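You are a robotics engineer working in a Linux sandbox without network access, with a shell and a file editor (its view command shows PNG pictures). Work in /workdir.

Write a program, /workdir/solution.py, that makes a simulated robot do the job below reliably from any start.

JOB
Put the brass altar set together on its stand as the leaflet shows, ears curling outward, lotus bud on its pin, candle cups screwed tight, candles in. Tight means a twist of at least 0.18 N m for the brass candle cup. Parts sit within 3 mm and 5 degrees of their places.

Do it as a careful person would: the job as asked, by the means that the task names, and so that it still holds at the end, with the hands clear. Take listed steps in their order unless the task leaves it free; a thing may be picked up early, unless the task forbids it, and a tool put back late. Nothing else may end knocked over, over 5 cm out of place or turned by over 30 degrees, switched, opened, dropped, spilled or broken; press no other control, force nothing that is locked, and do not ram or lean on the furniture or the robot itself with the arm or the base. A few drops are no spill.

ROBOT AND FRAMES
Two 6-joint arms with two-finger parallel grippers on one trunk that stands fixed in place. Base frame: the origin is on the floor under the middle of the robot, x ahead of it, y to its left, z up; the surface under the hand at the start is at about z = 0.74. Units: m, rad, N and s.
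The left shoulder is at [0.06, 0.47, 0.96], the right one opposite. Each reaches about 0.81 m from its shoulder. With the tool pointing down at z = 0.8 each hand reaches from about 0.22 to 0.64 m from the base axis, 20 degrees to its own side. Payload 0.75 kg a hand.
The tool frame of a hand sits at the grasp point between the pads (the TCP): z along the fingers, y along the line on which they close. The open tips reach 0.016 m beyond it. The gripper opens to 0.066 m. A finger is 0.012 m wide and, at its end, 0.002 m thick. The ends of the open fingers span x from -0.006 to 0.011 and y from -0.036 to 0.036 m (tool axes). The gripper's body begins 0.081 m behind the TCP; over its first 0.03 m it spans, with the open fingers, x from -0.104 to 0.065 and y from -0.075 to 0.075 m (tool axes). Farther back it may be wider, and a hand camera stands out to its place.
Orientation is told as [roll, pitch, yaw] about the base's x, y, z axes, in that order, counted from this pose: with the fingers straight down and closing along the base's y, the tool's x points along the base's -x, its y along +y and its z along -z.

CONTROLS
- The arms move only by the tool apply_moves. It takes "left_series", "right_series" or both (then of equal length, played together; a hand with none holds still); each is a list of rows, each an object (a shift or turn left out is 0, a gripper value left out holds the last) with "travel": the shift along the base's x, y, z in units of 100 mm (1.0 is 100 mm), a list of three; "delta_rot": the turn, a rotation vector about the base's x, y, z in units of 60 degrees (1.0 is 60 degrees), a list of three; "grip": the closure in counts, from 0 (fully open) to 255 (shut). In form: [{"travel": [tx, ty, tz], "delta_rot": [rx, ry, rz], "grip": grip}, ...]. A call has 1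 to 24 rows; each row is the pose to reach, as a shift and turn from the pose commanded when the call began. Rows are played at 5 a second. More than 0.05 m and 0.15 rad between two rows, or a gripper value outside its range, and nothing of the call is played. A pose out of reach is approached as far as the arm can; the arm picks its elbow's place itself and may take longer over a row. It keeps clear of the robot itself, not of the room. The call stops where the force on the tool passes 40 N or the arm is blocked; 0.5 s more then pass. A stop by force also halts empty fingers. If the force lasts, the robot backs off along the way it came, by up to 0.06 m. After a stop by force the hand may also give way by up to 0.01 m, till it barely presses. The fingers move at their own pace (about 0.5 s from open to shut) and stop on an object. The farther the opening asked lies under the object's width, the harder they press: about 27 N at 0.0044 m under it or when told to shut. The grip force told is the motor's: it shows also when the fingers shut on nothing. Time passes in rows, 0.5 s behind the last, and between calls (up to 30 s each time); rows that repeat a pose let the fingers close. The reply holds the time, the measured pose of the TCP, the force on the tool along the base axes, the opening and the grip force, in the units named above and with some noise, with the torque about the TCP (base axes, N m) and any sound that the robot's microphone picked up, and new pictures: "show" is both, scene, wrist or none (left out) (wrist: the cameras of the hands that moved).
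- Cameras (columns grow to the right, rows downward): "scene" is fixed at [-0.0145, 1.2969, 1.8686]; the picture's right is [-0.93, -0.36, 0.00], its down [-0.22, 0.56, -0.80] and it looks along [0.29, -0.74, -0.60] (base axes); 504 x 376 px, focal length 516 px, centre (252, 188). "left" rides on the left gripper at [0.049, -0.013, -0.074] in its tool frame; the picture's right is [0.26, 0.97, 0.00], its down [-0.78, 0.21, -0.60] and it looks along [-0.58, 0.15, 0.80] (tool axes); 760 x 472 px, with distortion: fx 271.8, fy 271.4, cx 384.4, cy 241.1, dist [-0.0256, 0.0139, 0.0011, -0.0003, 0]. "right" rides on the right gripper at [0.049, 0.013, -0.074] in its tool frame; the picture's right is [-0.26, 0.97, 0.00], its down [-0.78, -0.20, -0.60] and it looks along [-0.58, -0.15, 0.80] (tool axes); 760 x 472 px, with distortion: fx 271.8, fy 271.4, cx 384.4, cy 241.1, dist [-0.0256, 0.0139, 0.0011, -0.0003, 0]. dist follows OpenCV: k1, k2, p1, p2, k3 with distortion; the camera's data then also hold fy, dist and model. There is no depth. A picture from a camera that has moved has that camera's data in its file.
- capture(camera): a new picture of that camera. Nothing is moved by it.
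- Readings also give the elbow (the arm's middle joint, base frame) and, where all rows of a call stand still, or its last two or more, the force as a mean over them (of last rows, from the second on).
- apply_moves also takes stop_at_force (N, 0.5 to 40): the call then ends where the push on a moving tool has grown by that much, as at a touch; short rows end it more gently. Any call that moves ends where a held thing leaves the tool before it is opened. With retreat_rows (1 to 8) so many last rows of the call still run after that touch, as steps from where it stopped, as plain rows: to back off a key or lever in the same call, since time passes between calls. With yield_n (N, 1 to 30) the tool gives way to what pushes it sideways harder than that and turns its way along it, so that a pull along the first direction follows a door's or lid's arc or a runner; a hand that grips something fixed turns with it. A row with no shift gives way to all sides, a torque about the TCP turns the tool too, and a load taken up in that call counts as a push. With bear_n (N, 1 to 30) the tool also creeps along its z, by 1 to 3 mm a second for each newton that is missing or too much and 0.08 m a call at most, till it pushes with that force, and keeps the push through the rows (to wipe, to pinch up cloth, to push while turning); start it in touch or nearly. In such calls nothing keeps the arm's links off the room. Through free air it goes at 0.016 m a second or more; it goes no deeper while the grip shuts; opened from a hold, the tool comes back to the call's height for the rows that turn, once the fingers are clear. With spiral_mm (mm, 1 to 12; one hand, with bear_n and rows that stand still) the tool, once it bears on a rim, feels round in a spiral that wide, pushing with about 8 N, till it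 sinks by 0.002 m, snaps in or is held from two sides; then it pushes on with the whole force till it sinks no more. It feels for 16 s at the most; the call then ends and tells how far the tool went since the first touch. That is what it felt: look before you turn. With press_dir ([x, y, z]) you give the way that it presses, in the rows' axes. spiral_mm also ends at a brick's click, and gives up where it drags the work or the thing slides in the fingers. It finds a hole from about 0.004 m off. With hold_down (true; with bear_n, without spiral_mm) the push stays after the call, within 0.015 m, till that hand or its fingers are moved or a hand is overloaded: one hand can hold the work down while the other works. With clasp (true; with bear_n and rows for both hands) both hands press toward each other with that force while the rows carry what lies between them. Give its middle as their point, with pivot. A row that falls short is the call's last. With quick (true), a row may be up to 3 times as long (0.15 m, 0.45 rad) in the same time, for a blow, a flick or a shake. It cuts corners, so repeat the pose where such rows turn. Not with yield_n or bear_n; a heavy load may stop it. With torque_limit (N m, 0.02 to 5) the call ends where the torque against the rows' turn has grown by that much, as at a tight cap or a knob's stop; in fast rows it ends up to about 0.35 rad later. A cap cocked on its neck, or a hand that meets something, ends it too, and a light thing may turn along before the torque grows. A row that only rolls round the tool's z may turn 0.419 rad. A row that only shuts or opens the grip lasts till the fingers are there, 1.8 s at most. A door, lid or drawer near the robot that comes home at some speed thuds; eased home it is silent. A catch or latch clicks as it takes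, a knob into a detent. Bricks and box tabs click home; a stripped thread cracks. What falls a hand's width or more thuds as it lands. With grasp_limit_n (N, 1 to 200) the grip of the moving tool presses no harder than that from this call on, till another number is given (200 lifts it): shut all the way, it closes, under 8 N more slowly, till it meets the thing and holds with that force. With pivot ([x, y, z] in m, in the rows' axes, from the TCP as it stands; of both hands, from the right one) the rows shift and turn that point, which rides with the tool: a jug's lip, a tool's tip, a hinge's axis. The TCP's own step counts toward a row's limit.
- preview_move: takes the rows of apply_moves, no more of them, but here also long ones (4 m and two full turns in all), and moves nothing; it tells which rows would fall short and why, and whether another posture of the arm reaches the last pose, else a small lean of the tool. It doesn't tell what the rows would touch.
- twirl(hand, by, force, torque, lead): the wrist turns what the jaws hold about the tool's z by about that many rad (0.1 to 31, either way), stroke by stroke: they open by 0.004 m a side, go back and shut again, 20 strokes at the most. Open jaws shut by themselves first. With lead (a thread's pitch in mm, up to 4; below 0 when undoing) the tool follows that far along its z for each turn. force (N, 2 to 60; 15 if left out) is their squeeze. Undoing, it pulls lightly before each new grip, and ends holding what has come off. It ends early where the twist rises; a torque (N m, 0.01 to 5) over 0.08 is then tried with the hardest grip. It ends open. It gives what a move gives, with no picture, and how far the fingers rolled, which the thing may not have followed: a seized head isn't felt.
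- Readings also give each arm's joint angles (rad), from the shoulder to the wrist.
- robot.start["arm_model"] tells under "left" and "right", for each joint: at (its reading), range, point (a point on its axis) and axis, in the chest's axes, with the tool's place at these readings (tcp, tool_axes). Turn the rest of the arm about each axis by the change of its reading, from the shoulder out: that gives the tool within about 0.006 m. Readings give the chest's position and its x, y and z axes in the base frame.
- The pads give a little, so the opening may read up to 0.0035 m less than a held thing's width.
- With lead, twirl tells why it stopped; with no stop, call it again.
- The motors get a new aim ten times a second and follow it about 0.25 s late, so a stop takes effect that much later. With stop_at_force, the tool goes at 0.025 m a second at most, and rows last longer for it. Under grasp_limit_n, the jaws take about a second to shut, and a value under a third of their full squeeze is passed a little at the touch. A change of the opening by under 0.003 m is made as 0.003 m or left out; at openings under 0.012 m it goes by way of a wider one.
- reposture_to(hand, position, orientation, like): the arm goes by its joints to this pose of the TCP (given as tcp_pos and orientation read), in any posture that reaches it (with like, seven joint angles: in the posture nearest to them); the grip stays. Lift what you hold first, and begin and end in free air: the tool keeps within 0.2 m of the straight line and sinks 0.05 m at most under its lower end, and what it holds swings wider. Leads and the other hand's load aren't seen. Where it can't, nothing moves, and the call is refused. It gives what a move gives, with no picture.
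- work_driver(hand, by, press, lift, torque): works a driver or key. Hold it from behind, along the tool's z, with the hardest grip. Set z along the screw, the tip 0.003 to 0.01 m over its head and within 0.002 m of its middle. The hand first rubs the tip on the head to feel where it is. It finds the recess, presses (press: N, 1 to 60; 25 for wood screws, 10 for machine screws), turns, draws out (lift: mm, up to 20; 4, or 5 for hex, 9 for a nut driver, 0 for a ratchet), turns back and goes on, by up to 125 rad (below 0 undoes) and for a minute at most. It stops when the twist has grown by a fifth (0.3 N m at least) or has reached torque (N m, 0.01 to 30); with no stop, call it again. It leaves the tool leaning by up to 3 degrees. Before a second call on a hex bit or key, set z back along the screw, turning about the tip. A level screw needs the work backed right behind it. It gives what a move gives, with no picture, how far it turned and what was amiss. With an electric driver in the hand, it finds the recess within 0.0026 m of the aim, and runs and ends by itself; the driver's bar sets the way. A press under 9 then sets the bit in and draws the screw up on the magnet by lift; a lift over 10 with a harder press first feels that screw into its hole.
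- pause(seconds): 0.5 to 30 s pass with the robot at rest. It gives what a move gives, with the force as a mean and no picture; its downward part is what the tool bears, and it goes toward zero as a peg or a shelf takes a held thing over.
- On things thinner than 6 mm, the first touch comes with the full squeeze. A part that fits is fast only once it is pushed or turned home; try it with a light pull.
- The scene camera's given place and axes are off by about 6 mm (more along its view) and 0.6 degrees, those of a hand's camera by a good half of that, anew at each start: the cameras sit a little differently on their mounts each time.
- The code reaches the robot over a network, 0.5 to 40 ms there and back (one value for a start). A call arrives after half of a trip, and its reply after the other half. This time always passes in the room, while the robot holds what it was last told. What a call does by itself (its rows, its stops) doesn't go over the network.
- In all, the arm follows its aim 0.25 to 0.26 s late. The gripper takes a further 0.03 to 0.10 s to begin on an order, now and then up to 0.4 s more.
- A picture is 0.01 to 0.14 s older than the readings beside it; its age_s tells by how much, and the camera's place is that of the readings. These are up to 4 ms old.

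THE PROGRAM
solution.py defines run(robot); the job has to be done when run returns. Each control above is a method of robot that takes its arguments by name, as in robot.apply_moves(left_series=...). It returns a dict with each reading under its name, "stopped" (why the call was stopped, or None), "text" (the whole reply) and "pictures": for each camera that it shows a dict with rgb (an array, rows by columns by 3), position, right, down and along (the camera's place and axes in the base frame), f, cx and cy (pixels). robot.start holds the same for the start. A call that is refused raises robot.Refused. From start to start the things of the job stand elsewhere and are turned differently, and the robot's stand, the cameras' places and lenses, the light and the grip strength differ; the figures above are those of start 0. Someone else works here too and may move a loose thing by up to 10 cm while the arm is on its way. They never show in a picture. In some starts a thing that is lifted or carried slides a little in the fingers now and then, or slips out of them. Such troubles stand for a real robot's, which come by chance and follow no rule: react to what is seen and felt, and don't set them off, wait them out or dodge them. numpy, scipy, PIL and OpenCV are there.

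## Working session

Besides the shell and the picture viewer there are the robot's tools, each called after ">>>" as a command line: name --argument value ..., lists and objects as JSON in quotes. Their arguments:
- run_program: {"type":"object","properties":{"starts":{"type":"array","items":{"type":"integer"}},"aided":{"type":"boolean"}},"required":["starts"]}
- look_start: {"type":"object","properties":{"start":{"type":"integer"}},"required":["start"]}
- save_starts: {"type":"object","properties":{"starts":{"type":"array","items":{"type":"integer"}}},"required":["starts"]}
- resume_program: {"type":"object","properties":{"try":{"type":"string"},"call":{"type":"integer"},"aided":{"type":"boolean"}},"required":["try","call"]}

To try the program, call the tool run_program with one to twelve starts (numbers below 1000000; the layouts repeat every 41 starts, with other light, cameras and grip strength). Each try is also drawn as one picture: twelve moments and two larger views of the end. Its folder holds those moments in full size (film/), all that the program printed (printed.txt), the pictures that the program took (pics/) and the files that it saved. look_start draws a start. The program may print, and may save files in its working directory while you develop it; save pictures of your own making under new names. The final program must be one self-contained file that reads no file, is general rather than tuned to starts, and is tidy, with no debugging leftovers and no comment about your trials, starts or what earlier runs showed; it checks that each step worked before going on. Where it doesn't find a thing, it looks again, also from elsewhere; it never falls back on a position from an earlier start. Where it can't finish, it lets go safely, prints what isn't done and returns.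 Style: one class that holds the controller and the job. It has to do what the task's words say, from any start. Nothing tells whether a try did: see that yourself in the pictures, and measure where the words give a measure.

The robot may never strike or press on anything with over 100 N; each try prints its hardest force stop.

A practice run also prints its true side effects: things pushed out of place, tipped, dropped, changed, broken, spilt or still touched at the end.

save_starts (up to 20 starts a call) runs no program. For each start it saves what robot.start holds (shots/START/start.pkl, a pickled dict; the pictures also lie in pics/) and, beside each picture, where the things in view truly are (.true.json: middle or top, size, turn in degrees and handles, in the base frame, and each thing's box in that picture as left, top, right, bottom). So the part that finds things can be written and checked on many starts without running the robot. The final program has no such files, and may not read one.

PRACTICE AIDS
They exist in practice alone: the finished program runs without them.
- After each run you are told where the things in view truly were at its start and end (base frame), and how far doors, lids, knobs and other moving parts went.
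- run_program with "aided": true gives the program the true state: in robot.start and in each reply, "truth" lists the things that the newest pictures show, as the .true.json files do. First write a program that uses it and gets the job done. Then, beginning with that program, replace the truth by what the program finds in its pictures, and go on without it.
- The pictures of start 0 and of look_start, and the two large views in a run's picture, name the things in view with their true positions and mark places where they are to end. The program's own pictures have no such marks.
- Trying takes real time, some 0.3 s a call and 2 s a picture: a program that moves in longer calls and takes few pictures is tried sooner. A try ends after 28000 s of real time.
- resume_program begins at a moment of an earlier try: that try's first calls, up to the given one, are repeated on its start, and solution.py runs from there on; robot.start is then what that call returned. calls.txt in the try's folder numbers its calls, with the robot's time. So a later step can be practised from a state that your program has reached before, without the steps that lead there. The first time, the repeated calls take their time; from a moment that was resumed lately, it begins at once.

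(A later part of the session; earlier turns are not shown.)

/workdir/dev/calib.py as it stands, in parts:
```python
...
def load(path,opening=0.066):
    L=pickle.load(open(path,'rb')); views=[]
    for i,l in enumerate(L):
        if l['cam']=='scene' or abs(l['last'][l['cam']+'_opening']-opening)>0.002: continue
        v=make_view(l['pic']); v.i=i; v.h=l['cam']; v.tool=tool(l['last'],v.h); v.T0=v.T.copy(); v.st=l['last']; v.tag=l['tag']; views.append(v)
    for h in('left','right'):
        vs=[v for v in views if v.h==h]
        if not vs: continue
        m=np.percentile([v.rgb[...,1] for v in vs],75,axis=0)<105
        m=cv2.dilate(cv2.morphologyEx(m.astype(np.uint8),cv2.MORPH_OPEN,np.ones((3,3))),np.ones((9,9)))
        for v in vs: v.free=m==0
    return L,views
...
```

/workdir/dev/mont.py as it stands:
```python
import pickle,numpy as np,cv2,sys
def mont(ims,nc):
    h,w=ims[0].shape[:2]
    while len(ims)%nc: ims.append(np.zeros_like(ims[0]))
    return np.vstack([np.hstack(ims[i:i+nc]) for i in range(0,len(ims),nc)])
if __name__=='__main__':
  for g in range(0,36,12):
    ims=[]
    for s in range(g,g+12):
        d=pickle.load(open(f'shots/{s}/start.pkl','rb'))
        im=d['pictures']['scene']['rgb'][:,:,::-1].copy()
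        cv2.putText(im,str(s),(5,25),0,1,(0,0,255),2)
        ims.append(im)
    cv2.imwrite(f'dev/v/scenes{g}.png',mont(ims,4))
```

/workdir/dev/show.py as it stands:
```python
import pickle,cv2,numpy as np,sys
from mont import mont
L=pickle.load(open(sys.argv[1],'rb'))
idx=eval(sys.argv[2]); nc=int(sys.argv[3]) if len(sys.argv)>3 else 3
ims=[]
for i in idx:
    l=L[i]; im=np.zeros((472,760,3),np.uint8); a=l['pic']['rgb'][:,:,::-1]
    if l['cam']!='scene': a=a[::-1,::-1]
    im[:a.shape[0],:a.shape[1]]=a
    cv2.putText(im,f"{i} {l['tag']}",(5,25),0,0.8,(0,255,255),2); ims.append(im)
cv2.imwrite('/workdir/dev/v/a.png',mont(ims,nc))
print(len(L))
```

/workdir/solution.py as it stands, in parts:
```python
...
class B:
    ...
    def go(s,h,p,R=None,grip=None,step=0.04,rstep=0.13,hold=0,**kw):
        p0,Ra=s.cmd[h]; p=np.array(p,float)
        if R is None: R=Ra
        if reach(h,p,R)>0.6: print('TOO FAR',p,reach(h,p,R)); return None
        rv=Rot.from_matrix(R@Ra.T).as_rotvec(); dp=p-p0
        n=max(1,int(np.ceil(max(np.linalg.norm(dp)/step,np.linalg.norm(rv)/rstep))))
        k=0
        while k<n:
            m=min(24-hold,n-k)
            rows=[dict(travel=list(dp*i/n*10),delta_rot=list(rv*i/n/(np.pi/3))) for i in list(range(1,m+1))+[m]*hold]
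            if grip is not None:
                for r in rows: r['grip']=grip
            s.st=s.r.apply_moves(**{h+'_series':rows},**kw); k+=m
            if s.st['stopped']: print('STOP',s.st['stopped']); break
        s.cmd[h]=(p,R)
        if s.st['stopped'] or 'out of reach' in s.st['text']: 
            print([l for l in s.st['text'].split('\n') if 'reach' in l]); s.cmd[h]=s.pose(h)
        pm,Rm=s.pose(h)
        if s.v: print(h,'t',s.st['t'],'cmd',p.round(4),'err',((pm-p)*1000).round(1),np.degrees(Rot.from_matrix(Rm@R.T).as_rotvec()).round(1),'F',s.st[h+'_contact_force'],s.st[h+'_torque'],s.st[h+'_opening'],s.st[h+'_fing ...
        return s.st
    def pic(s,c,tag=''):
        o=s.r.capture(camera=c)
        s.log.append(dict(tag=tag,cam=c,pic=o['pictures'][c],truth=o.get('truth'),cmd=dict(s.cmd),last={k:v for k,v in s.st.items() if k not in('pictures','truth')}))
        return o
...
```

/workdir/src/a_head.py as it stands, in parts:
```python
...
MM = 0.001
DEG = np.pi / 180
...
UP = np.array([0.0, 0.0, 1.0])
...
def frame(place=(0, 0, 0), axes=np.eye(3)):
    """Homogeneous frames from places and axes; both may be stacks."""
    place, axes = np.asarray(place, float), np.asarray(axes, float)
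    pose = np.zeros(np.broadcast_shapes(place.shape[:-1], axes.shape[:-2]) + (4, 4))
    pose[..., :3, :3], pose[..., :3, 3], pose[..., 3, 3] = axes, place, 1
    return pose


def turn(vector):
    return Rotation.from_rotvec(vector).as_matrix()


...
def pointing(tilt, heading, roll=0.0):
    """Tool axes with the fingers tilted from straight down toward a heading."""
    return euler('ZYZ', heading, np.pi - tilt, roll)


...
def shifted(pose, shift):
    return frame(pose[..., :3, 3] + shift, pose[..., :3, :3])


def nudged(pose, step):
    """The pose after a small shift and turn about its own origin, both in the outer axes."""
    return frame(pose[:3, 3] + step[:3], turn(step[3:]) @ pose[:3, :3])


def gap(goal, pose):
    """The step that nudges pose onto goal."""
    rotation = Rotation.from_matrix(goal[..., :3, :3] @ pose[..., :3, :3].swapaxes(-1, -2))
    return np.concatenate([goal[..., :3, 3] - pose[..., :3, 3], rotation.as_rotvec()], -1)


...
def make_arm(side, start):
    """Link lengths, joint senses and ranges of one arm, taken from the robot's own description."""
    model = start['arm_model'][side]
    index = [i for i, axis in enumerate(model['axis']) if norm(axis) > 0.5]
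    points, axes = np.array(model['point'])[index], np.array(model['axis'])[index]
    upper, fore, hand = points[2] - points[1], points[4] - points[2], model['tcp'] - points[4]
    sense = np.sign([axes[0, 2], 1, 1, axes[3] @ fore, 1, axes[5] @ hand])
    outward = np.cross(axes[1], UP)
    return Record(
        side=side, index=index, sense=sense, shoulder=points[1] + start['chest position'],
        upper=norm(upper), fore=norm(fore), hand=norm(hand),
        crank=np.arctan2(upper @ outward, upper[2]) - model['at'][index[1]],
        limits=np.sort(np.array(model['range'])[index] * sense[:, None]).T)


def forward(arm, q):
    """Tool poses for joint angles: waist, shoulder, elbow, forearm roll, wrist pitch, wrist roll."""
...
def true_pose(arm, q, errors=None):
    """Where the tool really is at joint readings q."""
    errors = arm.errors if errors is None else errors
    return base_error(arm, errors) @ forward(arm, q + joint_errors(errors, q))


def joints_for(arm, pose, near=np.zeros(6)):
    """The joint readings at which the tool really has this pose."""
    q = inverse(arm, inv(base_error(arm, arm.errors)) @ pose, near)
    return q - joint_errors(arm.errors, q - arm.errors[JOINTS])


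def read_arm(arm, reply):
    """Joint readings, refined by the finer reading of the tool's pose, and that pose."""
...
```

```bash
cd /workdir/dev && python3 - <<'E'
from calib import *
views,things,P=pickle.load(open('cal1.pkl','rb'))
for t in things: print(t.kind,t.T[:3,3].round(4),np.degrees(np.arctan2(t.T[1,0],t.T[0,0])).round(1))
E
cat > exp_base.py <<'E'
import pickle
np.set_printoptions(suppress=True,precision=1,linewidth=170)
ERR0=dict(left=[0.02065, 0.00686, -0.00031, -0.06173, 0.02679, -0.07835, 0.00532, 0.00427, 9e-05, -0.00834, -0.00243, 0.00079, -0.00461, -0.00114, 0.00193, 0.00333, -0.00238, -2e-05, 0.01261, -0.00188, 0.00535],
 right=[-0.0025, -0.00452, -0.00266, -0.00711, -0.03729, 0.0079, -0.00892, 0.00085, -0.00132, -0.00077, 0.00367, -0.0001, 0.00114, 0.00257, -0.00294, -0.00384, 0.00035, -0.00014, -0.00091, -0.00264, 0.00405])
K=np.array([1e3]*3+[57.3]*3)
class X:
    def __init__(s,robot):
        s.robot=robot; s.log=[]; s.arms={}
        for h in('left','right'):
            a=s.arms[h]=make_arm(h,robot.start); a.errors=np.array(ERR0[h]); a.drag=np.array([.2,.55,.45,.3,.35,.3])*DEG
        s.take(robot.start)
        for a in s.arms.values(): a.aim=a.q.copy()
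    def take(s,reply):
        s.reply=reply
        for a in s.arms.values():
            a.q=read_arm(a,reply)[0]; a.pose=true_pose(a,a.q); a.opening=reply[a.side+'_opening']
        if reply['stopped'] or 'reach' in reply['text']: print('!!',reply['stopped'],[l for l in reply['text'].split('\n') if 'reach' in l])
    def play(s,a,aims,grip=None,**kw):
        aims=np.array(aims); grips=grip if isinstance(grip,list) else [grip]*len(aims)
        for i in range(0,len(aims),24):
            steps=gap(forward(a,aims[i:i+24]),forward(a,a.aim))
            rows=[dict(travel=list(d[:3]*10),delta_rot=list(d[3:]/(60*DEG)),**({} if g is None else dict(grip=g))) for d,g in zip(steps,grips[i:])]
            s.take(s.robot.apply_moves(**{a.side+'_series':rows},**kw)); a.aim=aims[i:i+24][-1]
            if s.reply['stopped']: a.aim=a.q.copy(); break
    def follow(s,a,path,learn=True,hold=0,**kw):
        path=np.array(path); q0=a.q; d=np.diff(np.vstack([q0,path]),axis=0)
        sense=np.clip(d*len(path)/(0.08*DEG),-1,1); aims=path+sense*a.drag
        s.play(a,list(aims)+[aims[-1]]*hold,**kw)
        if learn:
            moved=(abs(a.q-q0)>.15*DEG)&(abs(sense[-1])>.99); lag=a.aim-a.q
            a.aim=a.aim-np.where(moved,(.8 if len(path)>6 else .5)*(lag-sense[-1]*a.drag),lag-np.clip(lag,-a.drag*1.2,a.drag*1.2))
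    def swing(s,a,goal,**kw):
        q=joints_for(a,goal); t=np.linspace(0,1,41)[:,None]; P=forward(a,a.q+t*(q-a.q)); d=gap(P[1:],P[:-1])
        n=int(max(norm(d[:,:3],axis=1).max()/.028,norm(d[:,3:],axis=1).max()/.1,abs(q-a.q).max()/40/.12)*40)+1
        s.follow(a,a.q+np.linspace(0,1,n+1)[1:,None]*(q-a.q),**kw)
    def glide(s,a,goal,step=.01,**kw):
        d=gap(goal,a.pose); n=int(max(norm(d[:3])/step,norm(d[3:])/.08))+1
        s.follow(a,joints_for(a,np.array([nudged(a.pose,d*(i+1)/n) for i in range(n)]),a.q),**kw)
    def grip(s,a,g,n=4,**kw): s.play(a,[a.aim]*n,g,**kw)
    def tell(s,a,goal,tag=''):
        e=gap(a.pose,goal); h=np.arctan2(*(goal[1::-1,3]-a.shoulder[1::-1])); U=turn(h*UP); r=s.reply
        print(tag,r['t'],'err',e[:3]@U*1e3,e[3:]@U*57.3,'F',np.array(r[a.side+'_contact_force'])@U,'M',' '.join('%.2f'%m for m in r[a.side+'_torque']),'open %.1f'%(a.opening*1e3),r[a.side+'_finger_force'])
    def pic(s,h,tag=''):
        o=s.robot.capture(camera=h); a=s.arms[h]
        s.log.append(dict(tag=tag,cam=h,pic=o['pictures'][h],truth=o.get('truth'),q=a.q,poses={k:b.pose for k,b in s.arms.items()},last={k:v for k,v in s.reply.items() if k not in('pictures','truth','arm_model')}))
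        return o
    def near(s,o,p,r=.08): print([(t['name'][6:],t['centre'],{k:v for k,v in t.items() if k in('tilt','yaw','roll','pitch')}) for t in o.get('truth',[]) if norm(np.subtract(t['centre'][:2],p[:2]))<r])
    def save(s): pickle.dump(s.log,open('log.pkl','wb'))
    def hand(s,a,p,tilt,ahead=0,off=0):
        h=np.arctan2(p[1]-a.shoulder[1],p[0]-a.shoulder[0])+off*DEG
        return frame(np.array(p)-ahead*np.array([np.cos(h),np.sin(h),0]),pointing(tilt*DEG,h))
E
cat > exp2.py <<'E'
def run(robot):
    s=X(robot); L,R=s.arms['left'],s.arms['right']
    s.swing(R,s.hand(R,[.3,-.5,1.0],10))
    s.swing(L,s.hand(L,[.33,.52,.9],20))
    for g in(60,120,180,220,255,0): s.grip(L,g); s.pic('left','grip%d'%g); print(g,L.opening,s.reply['left_finger_force'])
    for g in(60,120,180,220,255,0): s.grip(R,g); s.pic('right','grip%d'%g); print(g,R.opening,s.reply['right_finger_force'])
    s.swing(L,s.hand(L,[.33,.45,1.0],20))
    G=s.hand(L,[.53,.095,1.0],45); s.swing(L,G); s.tell(L,G)
    for i in range(3): s.glide(L,G); s.tell(L,G,'again')
    for d in[10,10,5,5,2,2,2,1,1,1,1,-3,-3,3,3,-10,10]: G=shifted(G,-d*MM*UP); s.glide(L,G); s.tell(L,G,'down %d'%d)
    for d in[10,10,-10,10]: G=shifted(G,-d*MM*UP); s.glide(L,G,step=.002); s.tell(L,G,'slow %d'%d)
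    B=s.hand(L,[.353,.228,.761],45,.002)
    s.swing(L,s.hand(L,[.53,.095,1.0],45)); s.swing(L,shifted(B,.17*UP)); G=shifted(B,.04*UP); s.glide(L,G,step=.025); s.tell(L,G); s.glide(L,G); s.tell(L,G); s.pic('left','hover')
    G=shifted(B,.008*UP); s.glide(L,G); s.tell(L,G); s.glide(L,B); s.tell(L,B); s.pic('left','at')
    s.grip(L,255); s.tell(L,B,'shut'); s.near(s.pic('left','shut'),B[:3,3])
    G=shifted(B,.03*UP); s.glide(L,G); s.tell(L,G,'lift'); s.near(s.pic('left','lifted'),B[:3,3])
    s.glide(L,shifted(B,.21*UP),step=.025)
    s.swing(R,s.hand(R,[.42,-.1,1.0],55)); s.swing(R,s.hand(R,[.53,.095,.905],55,.08))
    T=s.hand(L,[.53,.095,.922],45,.002); s.swing(L,shifted(T,.04*UP))
    for d in(15,8,4): G=shifted(T,d*MM*UP); s.glide(L,G); s.tell(L,G,'above')
    o=s.pic('left','above'); print([t for t in o['truth'] if 'bell' in t['name']]); s.pic('right','above')
    for d in(-3,-8,-14): G=shifted(T,d*MM*UP); s.glide(L,G,learn=False); s.tell(L,G,'in')
    s.near(s.pic('left','in'),T[:3,3]); s.pic('right','in')
    s.save()
E
cat ../src/a_head.py exp_base.py exp2.py > ../solution.py
```

```text
bell [0.3533 0.2283 0.7401] -74.0
vase [ 0.6461 -0.0923  0.74  ] -54.0
pan [0.6    0.2203 0.7398] 90.0
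neck [0.4594 0.1854 0.74  ] -142.0
candle [ 0.4011 -0.2974  0.744 ] -97.0
bell [ 0.5873 -0.5222  0.7401] 46.0
vase [0.3476 0.143  0.7401] 39.0
pan [ 0.5557 -0.4222  0.7399] 161.0
neck [ 0.6281 -0.2739  0.74  ] 147.0
candle [ 0.3958 -0.3411  0.744 ] -97.0
pot [0.374  0.0522 0.7397] -166.9
lid [ 0.3589 -0.0503  0.74  ] -147.1
bud [ 0.4019 -0.1764  0.74  ] 36.0
cup [0.4009 0.3862 0.7401] 57.0
cup [0.5116 0.2313 0.74  ] 174.0
holder [ 0.3912 -0.379   0.74  ] -96.9
stand [ 0.5302 -0.0402  0.7399] -90.0
ear [ 0.5156 -0.3037  0.7482] -155.5
ear [ 0.3829 -0.4469  0.7602] -97.0
```

>>> run_program --starts '[0]' --aided true

```text
start 0: the program crashed; ended at 79 s after 70 calls; force stops 0; side effects: altar bell0 is still touched; picture: runs/007_start0/film.png
truly, at the start (base frame, m): brass bell piece middle [0.353, 0.228, 0.755], turned -74.0 degrees; brass vase piece middle [0.646, -0.092, 0.763], turned -54.0 degrees; brass drip pan middle [0.6, 0.219, 0.747], turned 90.0 degrees; brass neck piece middle [0.459, 0.185, 0.752], turned -142.0 degrees; red altar candle middle [0.401, -0.297, 0.775], turned -97.0 degrees; brass censer ear middle [0.498, -0.296, 0.748], turned -154.0 degrees; brass bell piece middle [0.587, -0.522, 0.755], turned 46.0 degrees; brass vase piece middle [0.348, 0.143, 0.763], turned 39.0 degrees; brass drip pan middle [0.556, -0.422, 0.747], turned 161.0 degrees; brass neck piece middle [0.628, -0.273, 0.752], turned 147.0 degrees; red altar candle middle [0.396, -0.341, 0.775], turned -97.0 degrees; brass censer ear middle [0.382, -0.46, 0.774], turned -97.0 degrees; brass censer pot middle [0.374, 0.052, 0.777], turned -167.0 degrees; brass censer lid middle [0.359, -0.05, 0.765], turned -147.0 degrees; brass lotus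 bud middle [0.402, -0.176, 0.758], turned 36.0 degrees; brass candle cup middle [0.401, 0.386, 0.757], turned 57.0 degrees
truly, at the end (base frame, m): brass bell piece middle [0.504, 0.124, 0.918], turned -71.0 degrees; brass vase piece middle [0.646, -0.092, 0.763], turned -54.0 degrees; brass drip pan middle [0.6, 0.219, 0.747], turned 90.0 degrees; brass neck piece middle [0.459, 0.185, 0.752], turned -142.0 degrees; red altar candle middle [0.401, -0.297, 0.775], turned -97.0 degrees; brass bell piece middle [0.587, -0.522, 0.755], turned 46.0 degrees; brass vase piece middle [0.348, 0.143, 0.763], turned 39.0 degrees; red altar candle middle [0.396, -0.341, 0.775], turned -97.0 degrees; brass censer ear middle [0.382, -0.46, 0.774], turned -97.0 degrees; brass censer pot middle [0.374, 0.052, 0.777], turned -167.0 degrees; brass censer lid middle [0.359, -0.05, 0.765], turned -147.0 degrees; brass lotus bud middle [0.402, -0.176, 0.758], turned 36.0 degrees; brass candle cup middle [0.401, 0.386, 0.757], turned 57.0 degrees; brass candle cup middle [0.512, 0.231, 0.757], turned 174.0 degrees; rosewood altar stand middle [0.53, -0.04, 0.82], turned -90.0 degrees; altar set leaflet middle [0.819, -0.137, 0.873], turned -95.0 degrees
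-0.09 -0.05 0.01 open 66.0 0.0
slow 10 54.2 err [ 0.5 -0.2  2. ] [-0.  0. -0.] F [ 1.1 -0.4  1.7] M 0.04 0.11 0.01 open 66.0 0.1
 60.0 err [-0.4  1.3  3.4] [-0.1 -0.1  0.1] F [-2.3  0.3  2.2] M 0.03 0.05 0.03 open 66.0 0.0
 60.7 err [ 0.1 -0.   1.5] [ 0.  -0.2 -0.2] F [-1.8  0.   2.5] M 0.09 0.08 0.05 open 66.0 0.0
 62.0 err [-0.1 -0.8  1.6] [-0.1 -0.2 -0.1] F [-1.7  0.9  1.9] M 0.05 0.08 -0.05 open 66.0 0.1
 62.7 err [-1.  -0.3 -0.3] [-0.  -0.1 -0.1] F [-0.8 -0.1  3.4] M 0.06 0.11 0.08 open 66.0 0.1
shut 64.2 err [-0.9  0.3 -0.8] [-0.1 -0.3 -0.2] F [-1.3 -0.6  2.9] M 0.10 -0.02 0.01 open 44.8 26.5
[('bell piece', [0.352, 0.226, 0.755], {'yaw': -74.0, 'tilt': 0})]
lift 65.5 err [-4.8  0.7 -5.2] [0.  1.2 0.1] F [ 2.  -0.1 -6.9] M -0.07 -0.08 -0.04 open 44.8 26.5
[('bell piece', [0.349, 0.229, 0.78], {'yaw': -74.0, 'tilt': 1})]
!! None ["left hand out of reach, approached as far as the arm can: row 6 (row 6: the arm can't take that pose from this posture; short by 0.009 m and 0.0 rad)"]
!! None ["left hand out of reach, approached as far as the arm can: row 2 (row 2: the arm can't take that pose from this posture; short by 0.011 m and 0.0 rad)"]
above 79.2 err [-37.7   7.6 -12.5] [ 1.3 -1.4  2.3] F [-4.   0.7 -1.4] M -0.04 -0.05 -0.06 open 44.8 27.1
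Traceback (most recent call last):
  File "solution.py", line 222, in run
    for d in(15,8,4): G=shifted(T,d*MM*UP); s.glide(L,G); s.tell(L,G,'above')
                                            ~~~~~~~^^^^^
  File "solution.py", line 189, in glide
    s.follow(a,joints_for(a,np.array([nudged(a.pose,d*(i+1)/n) for i in range(n)]),a.q),**kw)
    ~~~~~~~~^^^^^^^^^^^^^^^^^^^^^^^^^^^^^^^^^^^^^^^^^^^^^^^^^^^^^^^^^^^^^^^^^^^^^^^^^^^^^^^^^
  File "solution.py", line 179, in follow
    s.play(a,list(aims)+[aims[-1]]*hold,**kw)
    ~~~~~~^^^^^^^^^^^^^^^^^^^^^^^^^^^^^^^^^^^
  File "solution.py", line 174, in play
    s.take(s.robot.apply_moves(**{a.side+'_series':rows},**kw)); a.aim=aims[i:i+24][-1]
           ~~~~~~~~~~~~~~~~~~~^^^^^^^^^^^^^^^^^^^^^^^^^^^^^^^^
Refused: row 1 steps farther than a row can; nothing moved
```

```bash
cd /workdir && head -40 runs/007_start0/printed.txt | cut -c1-130; tail -8 runs/007_start0/calls.txt; ls runs/007_start0/pics | grep png | tr '\n' ' '
```

```text
60 0.05 0.0
120 0.035 0.1
180 0.019 0.1
220 0.01 0.0
255 0.0 21.0
0 0.066 0.0
60 0.05 0.1
120 0.035 0.2
180 0.019 0.0
220 0.01 0.1
255 0.0 21.2
0 0.066 0.1
 32.6 err [ -1.2  -1.7 -10.9] [-0.1  0.8 -0.1] F [-3.9 -0.1 -0.7] M 0.03 0.09 0.02 open 66.0 0.0
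again 33.5 err [ 1.   2.2 -4. ] [ 0.2  0.6 -0.3] F [ 1.5  0.  -1.6] M -0.09 -0.06 0.02 open 66.0 0.0
again 34.2 err [ 1.6 -0.8 -2.4] [-0.2  0.1 -0.2] F [ 6.  -0.5 -0.1] M 0.05 0.09 0.04 open 66.0 0.1
again 34.9 err [-0.1  0.2 -1.7] [-0.1  0.4  0.3] F [ 5.5  0.5 -1.5] M -0.08 -0.08 -0.03 open 66.0 0.0
down 10 35.6 err [-0.7  0.1  2.6] [ 0.1 -0.4  0. ] F [ 0.6 -0.3  1.4] M 0.04 0.04 0.02 open 66.0 0.1
down 10 36.5 err [-0.9  0.6  3.6] [-0.2 -0.5  0. ] F [ 0.5 -1.1  1.8] M 0.04 0.05 0.02 open 66.0 0.1
down 5 37.4 err [-0.8  0.5  1. ] [ 0.  -0.3  0.2] F [-0.8 -0.8  1. ] M 0.05 0.04 -0.02 open 66.0 0.0
down 5 38.0 err [-0.7 -0.1  1.6] [-0.   0.   0.1] F [ 0.7 -0.3  0.9] M 0.03 -0.05 0.00 open 66.0 0.1
down 2 38.8 err [-0.7  0.   1.1] [-0.1  0.2  0.1] F [ 0.7 -0.2  1.3] M 0.14 0.06 0.02 open 66.0 0.0
down 2 39.5 err [ 0.4 -0.6  1.1] [ 0.  -0.1 -0.5] F [-0.7 -0.2  1. ] M 0.11 0.08 -0.01 open 66.0 0.0
down 2 40.2 err [ 0.2 -0.5  1.6] [-0.  -0.1 -0.4] F [0.3 0.7 1.8] M 0.08 0.12 0.02 open 66.0 0.1
down 1 41.0 err [0.1 1.9 0.3] [ 0.1 -0.1  0.5] F [0.6 0.2 1.8] M 0.04 0.10 -0.01 open 66.0 0.2
down 1 41.7 err [-0.5  1.4 -0.5] [ 0.1 -0.2  0.5] F [1.2 0.2 1.9] M 0.04 0.09 0.03 open 66.0 0.0
down 1 42.4 err [-0.8  0.2  0.7] [-0.2  0.1 -0.2] F [-4.5  0.5  0.2] M -0.04 -0.13 -0.07 open 66.0 0.2
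down 1 43.1 err [-0.   1.8 -0.2] [ 0.1  0.1 -0.1] F [-2.2 -0.8  1.2] M 0.05 0.11 0.03 open 66.0 0.1
down -3 43.8 err [-0.  -0.9 -2.4] [0.  0.4 0. ] F [ 0.4  0.7 -1.8] M -0.09 -0.04 -0.03 open 66.0 0.1
down -3 44.5 err [ 0.9 -0.2 -2. ] [-0.1  0.5  0.2] F [ 0.5  0.2 -1.7] M 0.00 -0.09 -0.03 open 66.0 0.0
down 3 45.3 err [ 1.  -0.2 -1. ] [ 0.1 -0.2 -0.2] F [ 6.1 -1.1 -1.3] M 0.07 0.07 0.03 open 66.0 0.1
down 3 46.0 err [-0.3  0.7 -1.5] [-0.1 -0.3  0.3] F [ 1.   0.  -0.8] M -0.06 -0.04 0.03 open 66.0 0.1
down -10 46.9 err [ 0.2 -0.5  0.3] [-0.   0.1 -0.3] F [ 0.9 -0.5 -3.2] M -0.05 -0.11 -0.05 open 66.0 0.0
down 10 47.8 err [-0.4  1.7  5.1] [ 0.  -0.5  0.5] F [ 0.3 -0.2  1.9] M 0.02 0.07 0.03 open 66.0 0.0
slow 10 49.9 err [-1.2  0.4  1.3] [ 0.  -0.2  0.2] F [ 0.1 -0.1  0.7] M 0.08 0.10 0.00 open 66.0 0.1
slow 10 51.6 err [-0.2 -1.7  0.9] [-0.   0.1 -0.5] F [0.1 0.1 1.3] M 0.08 0.00 0.03 open 66.0 0.0
slow -10 53.1 err [ 0.7  1.1 -5.5] [0.1 0.5 0.3] F [ 0.2 -0.1 -1.4] M -0.09 -0.05 0.01 open 66.0 0.0
slow 10 54.2 err [ 0.5 -0.2  2. ] [-0.  0. -0.] F [ 1.1 -0.4  1.7] M 0.04 0.11 0.01 open 66.0 0.1
 60.0 err [-0.4  1.3  3.4] [-0.1 -0.1  0.1] F [-2.3  0.3  2.2] M 0.03 0.05 0.03 open 66.0 0.0
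 60.7 err [ 0.1 -0.   1.5] [ 0.  -0.2 -0.2] F [-1.8  0.   2.5] M 0.09 0.08 0.05 open 66.0 0.0
 62.0 err [-0.1 -0.8  1.6] [-0.1 -0.2 -0.1] F [-1.7  0.9  1.9] M 0.05 0.08 -0.05 open 66.0 0.1
62 64.2 s capture
63 65.5 s apply_moves
64 65.5 s capture
65 67.4 s apply_moves
66 71.5 s apply_moves
67 73.5 s apply_moves
68 74.6 s apply_moves
69 79.2 s apply_moves
000_left.png 000_right.png 000_scene.png 005_left.png 007_left.png 009_left.png 012_left.png 014_left.png 016_left.png 018_right.png 021_right.png 023_right.png 025_right.png 027_right.png 030_right.png 067_left.png 070_left.png 072_left.png 074_left.png 
```

```bash
cd /workdir/dev && python3 - <<'E'
s=open('exp_base.py').read()
a=s.index("        for a in s.arms.values(): a.aim=a.q.copy()"); b=s.index("    def glide")
s=s[:a]+'''        for a in s.arms.values(): a.aim=a.q.copy(); a.sag=np.zeros(6)
    def take(s,reply):
        s.reply=reply
        for a in s.arms.values():
            a.q=read_arm(a,reply)[0]; a.pose=true_pose(a,a.q); a.opening=reply[a.side+'_opening']
        if reply['stopped'] or 'reach' in reply['text']: print('!!',reply['stopped'],[l for l in reply['text'].split('\\n') if 'reach' in l])
    def play(s,a,aims,grip=None,**kw):
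        aims=np.array(aims); grips=grip if isinstance(grip,list) else [grip]*len(aims)
        for i in range(0,len(aims),24):
            steps=gap(forward(a,aims[i:i+24]),forward(a,a.aim))
            rows=[dict(travel=list(d[:3]*10),delta_rot=list(d[3:]/(60*DEG)),**({} if g is None else dict(grip=g))) for d,g in zip(steps,grips[i:])]
            s.take(s.robot.apply_moves(**{a.side+'_series':rows},**kw)); a.aim=aims[i:i+24][-1]
            if s.reply['stopped']: a.aim=a.q.copy(); break
    def follow(s,a,path,learn=True,hold=0,**kw):
        path=np.array(path); q0=a.q; d=np.diff(np.vstack([q0,path]),axis=0)
        sense=np.clip(d*len(path)/(0.08*DEG),-1,1); aims=path+sense*a.drag-a.sag
        s.play(a,list(aims)+[aims[-1]]*hold,**kw)
        if learn: s.learn(a,q0,sense[-1],.4)
    def learn(s,a,q0,sense,gain):
        moved=(abs(a.q-q0)>.15*DEG)&(abs(sense)>.99); lag=a.aim+a.sag-a.q
        a.sag=a.sag-np.where(moved,gain*(lag-sense*a.drag),lag-np.clip(lag,-a.drag*1.3,a.drag*1.3))
        if s.v: print('      dq',np.degrees(a.q-q0),'lag',' '.join('%5.2f'%x for x in np.degrees(a.aim-a.q)),'sag',' '.join('%5.2f'%x for x in np.degrees(a.sag)))
    v=False
    def swing(s,a,goal,**kw):
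        q=joints_for(a,goal); q0=a.q; T=forward(a,q); like=np.zeros(7); like[a.index]=q*a.sense; t=s.reply['t']
        s.take(s.robot.reposture_to(hand=a.side,position=T[:3,3].tolist(),orientation=Rotation.from_matrix(T[:3,:3]@pointing(0,0).T).as_euler('xyz').tolist(),like=like.tolist()))
        a.aim=q; print('swing',a.side,np.degrees(q0),np.degrees(q),'%.1fs'%(s.reply['t']-t)); s.learn(a,q0,np.sign(q-q0),.4)
'''+s[b:]
open('exp_base.py','w').write(s)
E
cat > exp2.py <<'E'
def run(robot):
    s=X(robot); L,R=s.arms['left'],s.arms['right']; s.v=True
    s.swing(R,s.hand(R,[.3,-.5,1.0],10)); print(s.reply['text'].split('\n')[-3:],s.reply['text'][:100])
    B=s.hand(L,[.353,.228,.761],45,.002)
    s.swing(L,shifted(B,.17*UP)); G=shifted(B,.04*UP); s.glide(L,G,step=.025); s.tell(L,G); s.glide(L,G); s.tell(L,G); s.pic('left','hover')
    G=shifted(B,.008*UP); s.glide(L,G); s.tell(L,G); s.glide(L,B); s.tell(L,B); s.pic('left','at')
    s.grip(L,255); s.tell(L,B,'shut'); s.near(s.pic('left','shut'),B[:3,3])
    G=shifted(B,.03*UP); s.glide(L,G); s.tell(L,G,'lift'); s.near(s.pic('left','lifted'),B[:3,3])
    s.glide(L,shifted(B,.21*UP),step=.025)
    s.swing(R,s.hand(R,[.42,-.1,1.0],55)); s.swing(R,s.hand(R,[.53,.095,.905],55,.08))
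    T=s.hand(L,[.53,.095,.922],45,.002); s.swing(L,shifted(T,.04*UP))
    for d in(20,12,8,4): G=shifted(T,d*MM*UP); s.glide(L,G); s.tell(L,G,'above')
    o=s.pic('left','above'); print([t for t in o['truth'] if 'bell' in t['name']]); s.pic('right','above')
    for d in(-3,-8,-14): G=shifted(T,d*MM*UP); s.glide(L,G,learn=False); s.tell(L,G,'in')
    s.near(s.pic('left','in'),T[:3,3]); s.pic('right','in')
    s.save()
E
cat ../src/a_head.py exp_base.py exp2.py > ../solution.py
```

```text
(no output)
```

>>> run_program --starts '[0]' --aided true

```text
start 0: the program crashed; ended at 9 s after 6 calls; force stops 0; side effects: none; picture: runs/008_start0/film.png
truly, at the start (base frame, m): brass bell piece middle [0.353, 0.228, 0.755], turned -74.0 degrees; brass vase piece middle [0.646, -0.092, 0.763], turned -54.0 degrees; brass drip pan middle [0.6, 0.219, 0.747], turned 90.0 degrees; brass neck piece middle [0.459, 0.185, 0.752], turned -142.0 degrees; red altar candle middle [0.401, -0.297, 0.775], turned -97.0 degrees; brass censer ear middle [0.498, -0.296, 0.748], turned -154.0 degrees; brass bell piece middle [0.587, -0.522, 0.755], turned 46.0 degrees; brass vase piece middle [0.348, 0.143, 0.763], turned 39.0 degrees; brass drip pan middle [0.556, -0.422, 0.747], turned 161.0 degrees; brass neck piece middle [0.628, -0.273, 0.752], turned 147.0 degrees; red altar candle middle [0.396, -0.341, 0.775], turned -97.0 degrees; brass censer ear middle [0.382, -0.46, 0.774], turned -97.0 degrees; brass censer pot middle [0.374, 0.052, 0.777], turned -167.0 degrees; brass censer lid middle [0.359, -0.05, 0.765], turned -147.0 degrees; brass lotus bud middle [0.402, -0.176, 0.758], turned 36.0 degrees; brass candle cup middle [0.401, 0.386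, 0.757], turned 57.0 degrees
truly, at the end (base frame, m): brass bell piece middle [0.353, 0.228, 0.755], turned -74.0 degrees; brass vase piece middle [0.646, -0.092, 0.763], turned -54.0 degrees; brass drip pan middle [0.6, 0.219, 0.747], turned 90.0 degrees; brass neck piece middle [0.459, 0.185, 0.752], turned -142.0 degrees; red altar candle middle [0.401, -0.297, 0.775], turned -97.0 degrees; brass censer ear middle [0.498, -0.296, 0.748], turned -154.0 degrees; brass bell piece middle [0.587, -0.522, 0.755], turned 46.0 degrees; brass vase piece middle [0.348, 0.143, 0.763], turned 39.0 degrees; brass drip pan middle [0.556, -0.422, 0.747], turned 161.0 degrees; brass neck piece middle [0.628, -0.273, 0.752], turned 147.0 degrees; red altar candle middle [0.396, -0.341, 0.775], turned -97.0 degrees; brass censer ear middle [0.382, -0.46, 0.774], turned -97.0 degrees; brass censer pot middle [0.374, 0.052, 0.777], turned -167.0 degrees; brass censer lid middle [0.359, -0.05, 0.765], turned -147.0 degrees; brass lotus bud middle [0.402, -0.176, 0.758], turned 36.0 degrees; brass candle cup middle [0.401, 0.386, 0.757], turned 57.0 degrees
] lag -0.04 -0.81  0.04 -0.07 -0.28  0.08 sag -0.07  0.10  0.16  0.15 -0.03 -0.15
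['right_elbow: [-0.013, -0.4609, 1.2571]', 'chest position: [-0.0, -0.0002, 0.9599]', 'chest axes: [[1.0, -0.0001, 0.0], [0.0001, 1.0, 0.0], [0.0, 0.0, 1.0]]'] t: 1.9
left_tcp_pos: [0.3351, 0.111, 1.004]
left_orientation: [0.012, 0.009, -0.005]
left_contact_fo
swing left [-52.5  19.4  74.3   0.   87.1 -52.2] [-42.5 -10.  140.3  20.2   3.6 -13.1] 2.3s
      dq [ 10.1 -28.3  65.9  23.8 -83.   35.2] lag -0.06 -1.12  0.00 -3.63 -0.53  3.91 sag  0.10  0.23  0.18  1.57  0.07 -1.44
!! stopped in row 5 (left hand): the arm was blocked; the commanded pose is now the measured one []
      dq [  0.7   6.5   1.   61.1  -2.  -60.7] lag  0.00  0.00  0.00  0.00  0.00  0.00 sag  0.14  0.36 -0.07  1.06 -0.10 -0.99
 7.2 err [-2.2 12.1 84.3] [1.7 4.3 2.1] F [-0.9  1.4  1. ] M -0.06 0.03 -0.10 open 66.0 0.1
!! None ['left hand out of reach, approached as far as the arm can: row 8 (row 8: joint 4 at its end (1 is at the shoulder); short by 0.01 m and 0.017 rad)']
      dq [ -1.3  14.2   4.3  90.1  20.2 -91.5] lag  0.34  5.77  0.39 -175.12 -51.74 175.92 sag -0.13 -1.88 -0.02 70.81 20.50 -71.08
 9.4 err [ 3.5  3.2 26.6] [ 1.  -1.5  1.4] F [ 0.6 -0.1  2.3] M 0.06 0.08 -0.02 open 66.0 0.0
Traceback (most recent call last):
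  File "solution.py", line 211, in run
    G=shifted(B,.008*UP); s.glide(L,G); s.tell(L,G); s.glide(L,B); s.tell(L,B); s.pic('left','at')
                          ~~~~~~~^^^^^
  File "solution.py", line 192, in glide
    s.follow(a,joints_for(a,np.array([nudged(a.pose,d*(i+1)/n) for i in range(n)]),a.q),**kw)
    ~~~~~~~~^^^^^^^^^^^^^^^^^^^^^^^^^^^^^^^^^^^^^^^^^^^^^^^^^^^^^^^^^^^^^^^^^^^^^^^^^^^^^^^^^
  File "solution.py", line 179, in follow
    s.play(a,list(aims)+[aims[-1]]*hold,**kw)
    ~~~~~~^^^^^^^^^^^^^^^^^^^^^^^^^^^^^^^^^^^
  File "solution.py", line 174, in play
    s.take(s.robot.apply_moves(**{a.side+'_series':rows},**kw)); a.aim=aims[i:i+24][-1]
           ~~~~~~~~~~~~~~~~~~~^^^^^^^^^^^^^^^^^^^^^^^^^^^^^^^^
Refused: row 1 steps farther than a row can; nothing moved
```

```bash
cd /workdir/dev && cat > exp2.py <<'E'
def run(robot):
    s=X(robot); L,R=s.arms['left'],s.arms['right']
    s.swing(R,s.hand(R,[.3,-.5,1.0],10))
    B=s.hand(L,[.353,.228,.761],45,.002)
    s.swing(L,shifted(B,.07*UP)); s.v=True; G=shifted(B,.04*UP); s.glide(L,G,step=.025); s.tell(L,G); s.pic('left','hover')
    G=shifted(B,.008*UP); s.glide(L,G); s.tell(L,G); s.glide(L,B); s.tell(L,B); s.pic('left','at')
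    s.grip(L,255); s.tell(L,B,'shut'); s.near(s.pic('left','shut'),B[:3,3])
    G=shifted(B,.03*UP); s.glide(L,G); s.tell(L,G,'lift'); s.near(s.pic('left','lifted'),B[:3,3])
    s.glide(L,shifted(B,.07*UP),step=.025); s.swing(L,shifted(B,.24*UP))
    s.v=False; s.swing(R,s.hand(R,[.42,-.1,1.0],55)); s.swing(R,s.hand(R,[.53,.095,.905],55,.08)); s.v=True
    T=s.hand(L,[.53,.095,.922],45,.002); s.swing(L,shifted(T,.04*UP))
    for d in(20,12,8,4): G=shifted(T,d*MM*UP); s.glide(L,G); s.tell(L,G,'above')
    o=s.pic('left','above'); print([t for t in o['truth'] if 'bell' in t['name']]); s.pic('right','above'); s.v=False
    for d in(-3,-8,-14): G=shifted(T,d*MM*UP); s.glide(L,G,learn=False); s.tell(L,G,'in')
    s.near(s.pic('left','in'),T[:3,3]); s.pic('right','in')
    s.save()
E
cat ../src/a_head.py exp_base.py exp2.py > ../solution.py
```

```text
(no output)
```

>>> run_program --starts '[0]' --aided true

```text
start 0: the program ran to its end; ended at 22 s after 27 calls; force stops 0; side effects: altar bell0 is still touched; picture: runs/009_start0/film.png
truly, at the start (base frame, m): brass bell piece middle [0.353, 0.228, 0.755], turned -74.0 degrees; brass vase piece middle [0.646, -0.092, 0.763], turned -54.0 degrees; brass drip pan middle [0.6, 0.219, 0.747], turned 90.0 degrees; brass neck piece middle [0.459, 0.185, 0.752], turned -142.0 degrees; red altar candle middle [0.401, -0.297, 0.775], turned -97.0 degrees; brass censer ear middle [0.498, -0.296, 0.748], turned -154.0 degrees; brass bell piece middle [0.587, -0.522, 0.755], turned 46.0 degrees; brass vase piece middle [0.348, 0.143, 0.763], turned 39.0 degrees; brass drip pan middle [0.556, -0.422, 0.747], turned 161.0 degrees; brass neck piece middle [0.628, -0.273, 0.752], turned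 147.0 degrees; red altar candle middle [0.396, -0.341, 0.775], turned -97.0 degrees; brass censer ear middle [0.382, -0.46, 0.774], turned -97.0 degrees; brass censer pot middle [0.374, 0.052, 0.777], turned -167.0 degrees; brass censer lid middle [0.359, -0.05, 0.765], turned -147.0 degrees; brass lotus bud middle [0.402, -0.176, 0.758], turned 36.0 degrees; brass candle cup middle [0.401, 0.386, 0.757], turned 57.0 degrees
truly, at the end (base frame, m): brass bell piece middle [0.529, 0.094, 0.905], turned -73.0 degrees; brass vase piece middle [0.646, -0.092, 0.763], turned -54.0 degrees; brass drip pan middle [0.6, 0.219, 0.747], turned 90.0 degrees; brass neck piece middle [0.459, 0.185, 0.752], turned -142.0 degrees; red altar candle middle [0.401, -0.297, 0.775], turned -97.0 degrees; brass censer ear middle [0.498, -0.296, 0.748], turned -154.0 degrees; brass bell piece middle [0.587, -0.522, 0.755], turned 46.0 degrees; brass vase piece middle [0.348, 0.143, 0.763], turned 39.0 degrees; brass drip pan middle [0.556, -0.422, 0.747], turned 161.0 degrees; brass neck piece middle [0.628, -0.273, 0.752], turned 147.0 degrees; red altar candle middle [0.396, -0.341, 0.775], turned -97.0 degrees; brass censer ear middle [0.382, -0.46, 0.774], turned -97.0 degrees; brass censer pot middle [0.374, 0.052, 0.777], turned -167.0 degrees; brass censer lid middle [0.359, -0.05, 0.765], turned -147.0 degrees; brass candle cup middle [0.401, 0.386, 0.757], turned 57.0 degrees; brass candle cup middle [0.512, 0.231, 0.757], turned 174.0 degrees
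 -0.85 -0.22  0.61 sag  0.07  0.62  0.20  0.26  0.46 -0.06
lift 10.0 err [-4.9 -1.5 -4.9] [-0.1  1.  -0.3] F [ 2.3 -0.2 -7.6] M -0.09 -0.06 0.05 open 44.8 27.1
[('bell piece', [0.346, 0.228, 0.781], {'yaw': -74.0, 'tilt': 1})]
      dq [  0.4 -10.3   0.3  -1.2   9.3   1.5] lag -0.24 -1.10 -1.06 -1.05 -0.00  0.55 sag  0.07  0.59  0.36  0.46  0.42 -0.14
swing left [-42.1   9.9 145.9   0.1 -22.    6.9] [-42.6 -18.5 132.4   8.1  19.8  -0.5] 1.6s
      dq [ -0.6 -27.2 -12.3   9.2  41.8  -8.7] lag  0.07 -1.32 -1.16 -1.20  0.09  1.26 sag -0.07  0.66  0.50  0.87  0.35 -0.71
swing right [ -6.9 -25.2 127.3   0.6  71.5  -0.6] [ 44.9   6.2 111.    6.1  10.4  -6.8] 1.8s
swing right [ 44.9   6.3 111.9   5.5  11.1  -6.2] [49.6 37.9 80.   5.2  9.6 -5.8] 1.4s
swing left [-42.7 -17.2 133.5   9.1  19.8  -1.6] [-40.7  23.9  87.    6.   22.7   2. ] 1.5s
      dq [  2.   41.6 -45.2  -3.2   2.7   3.8] lag  0.01 -0.43 -1.37  0.08  0.17 -0.11 sag  0.03  0.79  0.67  0.37  0.29 -0.26
      dq [ 0.   1.4  0.3  0.4 -3.  -0.5] lag  0.04 -0.65 -0.19 -0.19 -0.69  0.10 sag  0.03  0.95  0.66  0.42  0.31 -0.32
above 18.0 err [-0.1 -0.  -4.2] [-0.   0.4  0. ] F [ 0.5  0.4 -0.7] M 0.04 0.08 -0.01 open 44.8 27.1
      dq [-0.   0.5  0.5 -0.2 -1.3  0.1] lag  0.04 -0.62 -0.12 -0.31 -0.70  0.23 sag  0.03  1.04  0.62  0.42  0.32 -0.32
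above 18.7 err [ 0.2 -0.5 -1.7] [-0.1  0.2 -0. ] F [0.4 0.3 0.3] M 0.07 0.05 -0.03 open 44.8 26.9
      dq [ 0.   0.2  0.5 -0.8 -0.7  0.8] lag  0.08 -0.63 -0.25  0.92 -0.59 -0.97 sag  0.03  1.10  0.65  0.00  0.29  0.08
above 19.4 err [-0.3 -1.4 -1.8] [-0.2  0.1 -0.3] F [ 0.6 -0.9  0.1] M 0.10 0.03 0.00 open 44.8 26.8
      dq [ 0.1  0.3  0.3 -0.  -0.6 -0. ] lag  0.01 -0.60 -0.28  1.41 -0.62 -1.42 sag  0.03  1.12  0.68 -1.02  0.28  1.03
above 20.1 err [-0.4 -0.9 -1.1] [-0.2  0.1 -0.2] F [-0.2 -0.5 -0.6] M 0.10 0.06 -0.01 open 44.8 27.3
[{'name': 'brass bell piece', 'centre': [0.527, 0.092, 0.92], 'size': [0.046, 0.046, 0.03], 'yaw': -73.0, 'tilt': 0, 'foot_top_z': [0.905, 0.935]}, {'name': 'brass bell piece', 'centre': [0.587, -0.522, 0.755], 'size': [0.046, 0.046, 0.03], 'yaw': 46.0, 'tilt': 0, 'foot_top_z': [0.74, 0.77]}]
in 20.8 err [-0.3 -0.   1.6] [ 0.1 -0.1  0.1] F [-1.2  0.3  2.1] M 0.05 0.09 0.03 open 44.8 27.1
in 21.6 err [-0.4  2.9  0.3] [0.3 0.  0.1] F [-0.1 -0.5 -1.1] M 0.10 0.09 -0.02 open 44.8 26.9
in 22.3 err [0.1 2.1 1.5] [0.1 0.  0.5] F [-0.8  1.  -0.4] M 0.08 0.03 0.04 open 44.8 27.0
[('bell piece', [0.529, 0.094, 0.905], {'yaw': -73.0, 'tilt': 1})]
```

```bash
cd /workdir/dev && python3 show.py ../runs/009_start0/log.pkl "[0,2,4,5,6,7]" 2 && head -12 ../runs/009_start0/printed.txt | cut -c1-140
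```

```text
8
swing right [51.2 12.4 82.4  0.1 86.  51. ] [ -6.9 -26.  127.3   0.5  71.2  -0.5] 1.9s
swing left [-52.5  19.4  74.3   0.   87.1 -52.2] [-42.4  10.  145.5  -0.4 -21.9   7.1] 2.8s
      dq [ 0.7  6.1  0.1  3.1 -6.9 -2.5] lag -0.25  0.27 -0.03 -0.69 -1.25  0.28 sag  0.18  0.27  0.14  0.15  0.39 -0.03
 5.4 err [-2.3  0.5 -2.2] [-0.2  0.9 -0.3] F [-0.9  0.4  2.8] M 0.04 0.06 0.02 open 66.0 0.1
      dq [-0.7  8.3 -1.1 -1.7 -8.1  0.8] lag -0.06 -0.01 -0.44  0.43 -0.64 -0.18 sag  0.05  0.39  0.08 -0.20  0.35  0.18
 6.5 err [ 0.4 -0.3 -1.2] [0.2 0.  0.2] F [-1.2  0.5  2.4] M 0.08 0.07 -0.06 open 66.0 0.0
      dq [ 0.5  1.9 -0.3  1.6 -1.5 -0.8] lag -0.01  0.03 -0.42 -0.16 -0.80 -0.28 sag  0.11  0.44  0.04  0.06  0.39  0.10
 7.2 err [ 0.1 -0.4 -0.8] [-0.   0.1 -0.4] F [-1.  -0.2  2.6] M 0.06 0.07 0.08 open 66.0 0.0
shut 8.7 err [ 0.6  0.6 -1.1] [-0.1 -0.   0. ] F [-1.8  0.8  3.3] M 0.09 0.18 -0.09 open 44.8 27.3
[('bell piece', [0.352, 0.226, 0.755], {'yaw': -74.0, 'tilt': 0})]
      dq [-0.3 -7.4  1.7 -0.3  6.8  0.3] lag -0.20 -1.44 -0.00 -0.85 -0.22  0.61 sag  0.07  0.62  0.20  0.26  0.46 -0.06
lift 10.0 err [-4.9 -1.5 -4.9] [-0.1  1.  -0.3] F [ 2.3 -0.2 -7.6] M -0.09 -0.06 0.05 open 44.8 27.1
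```

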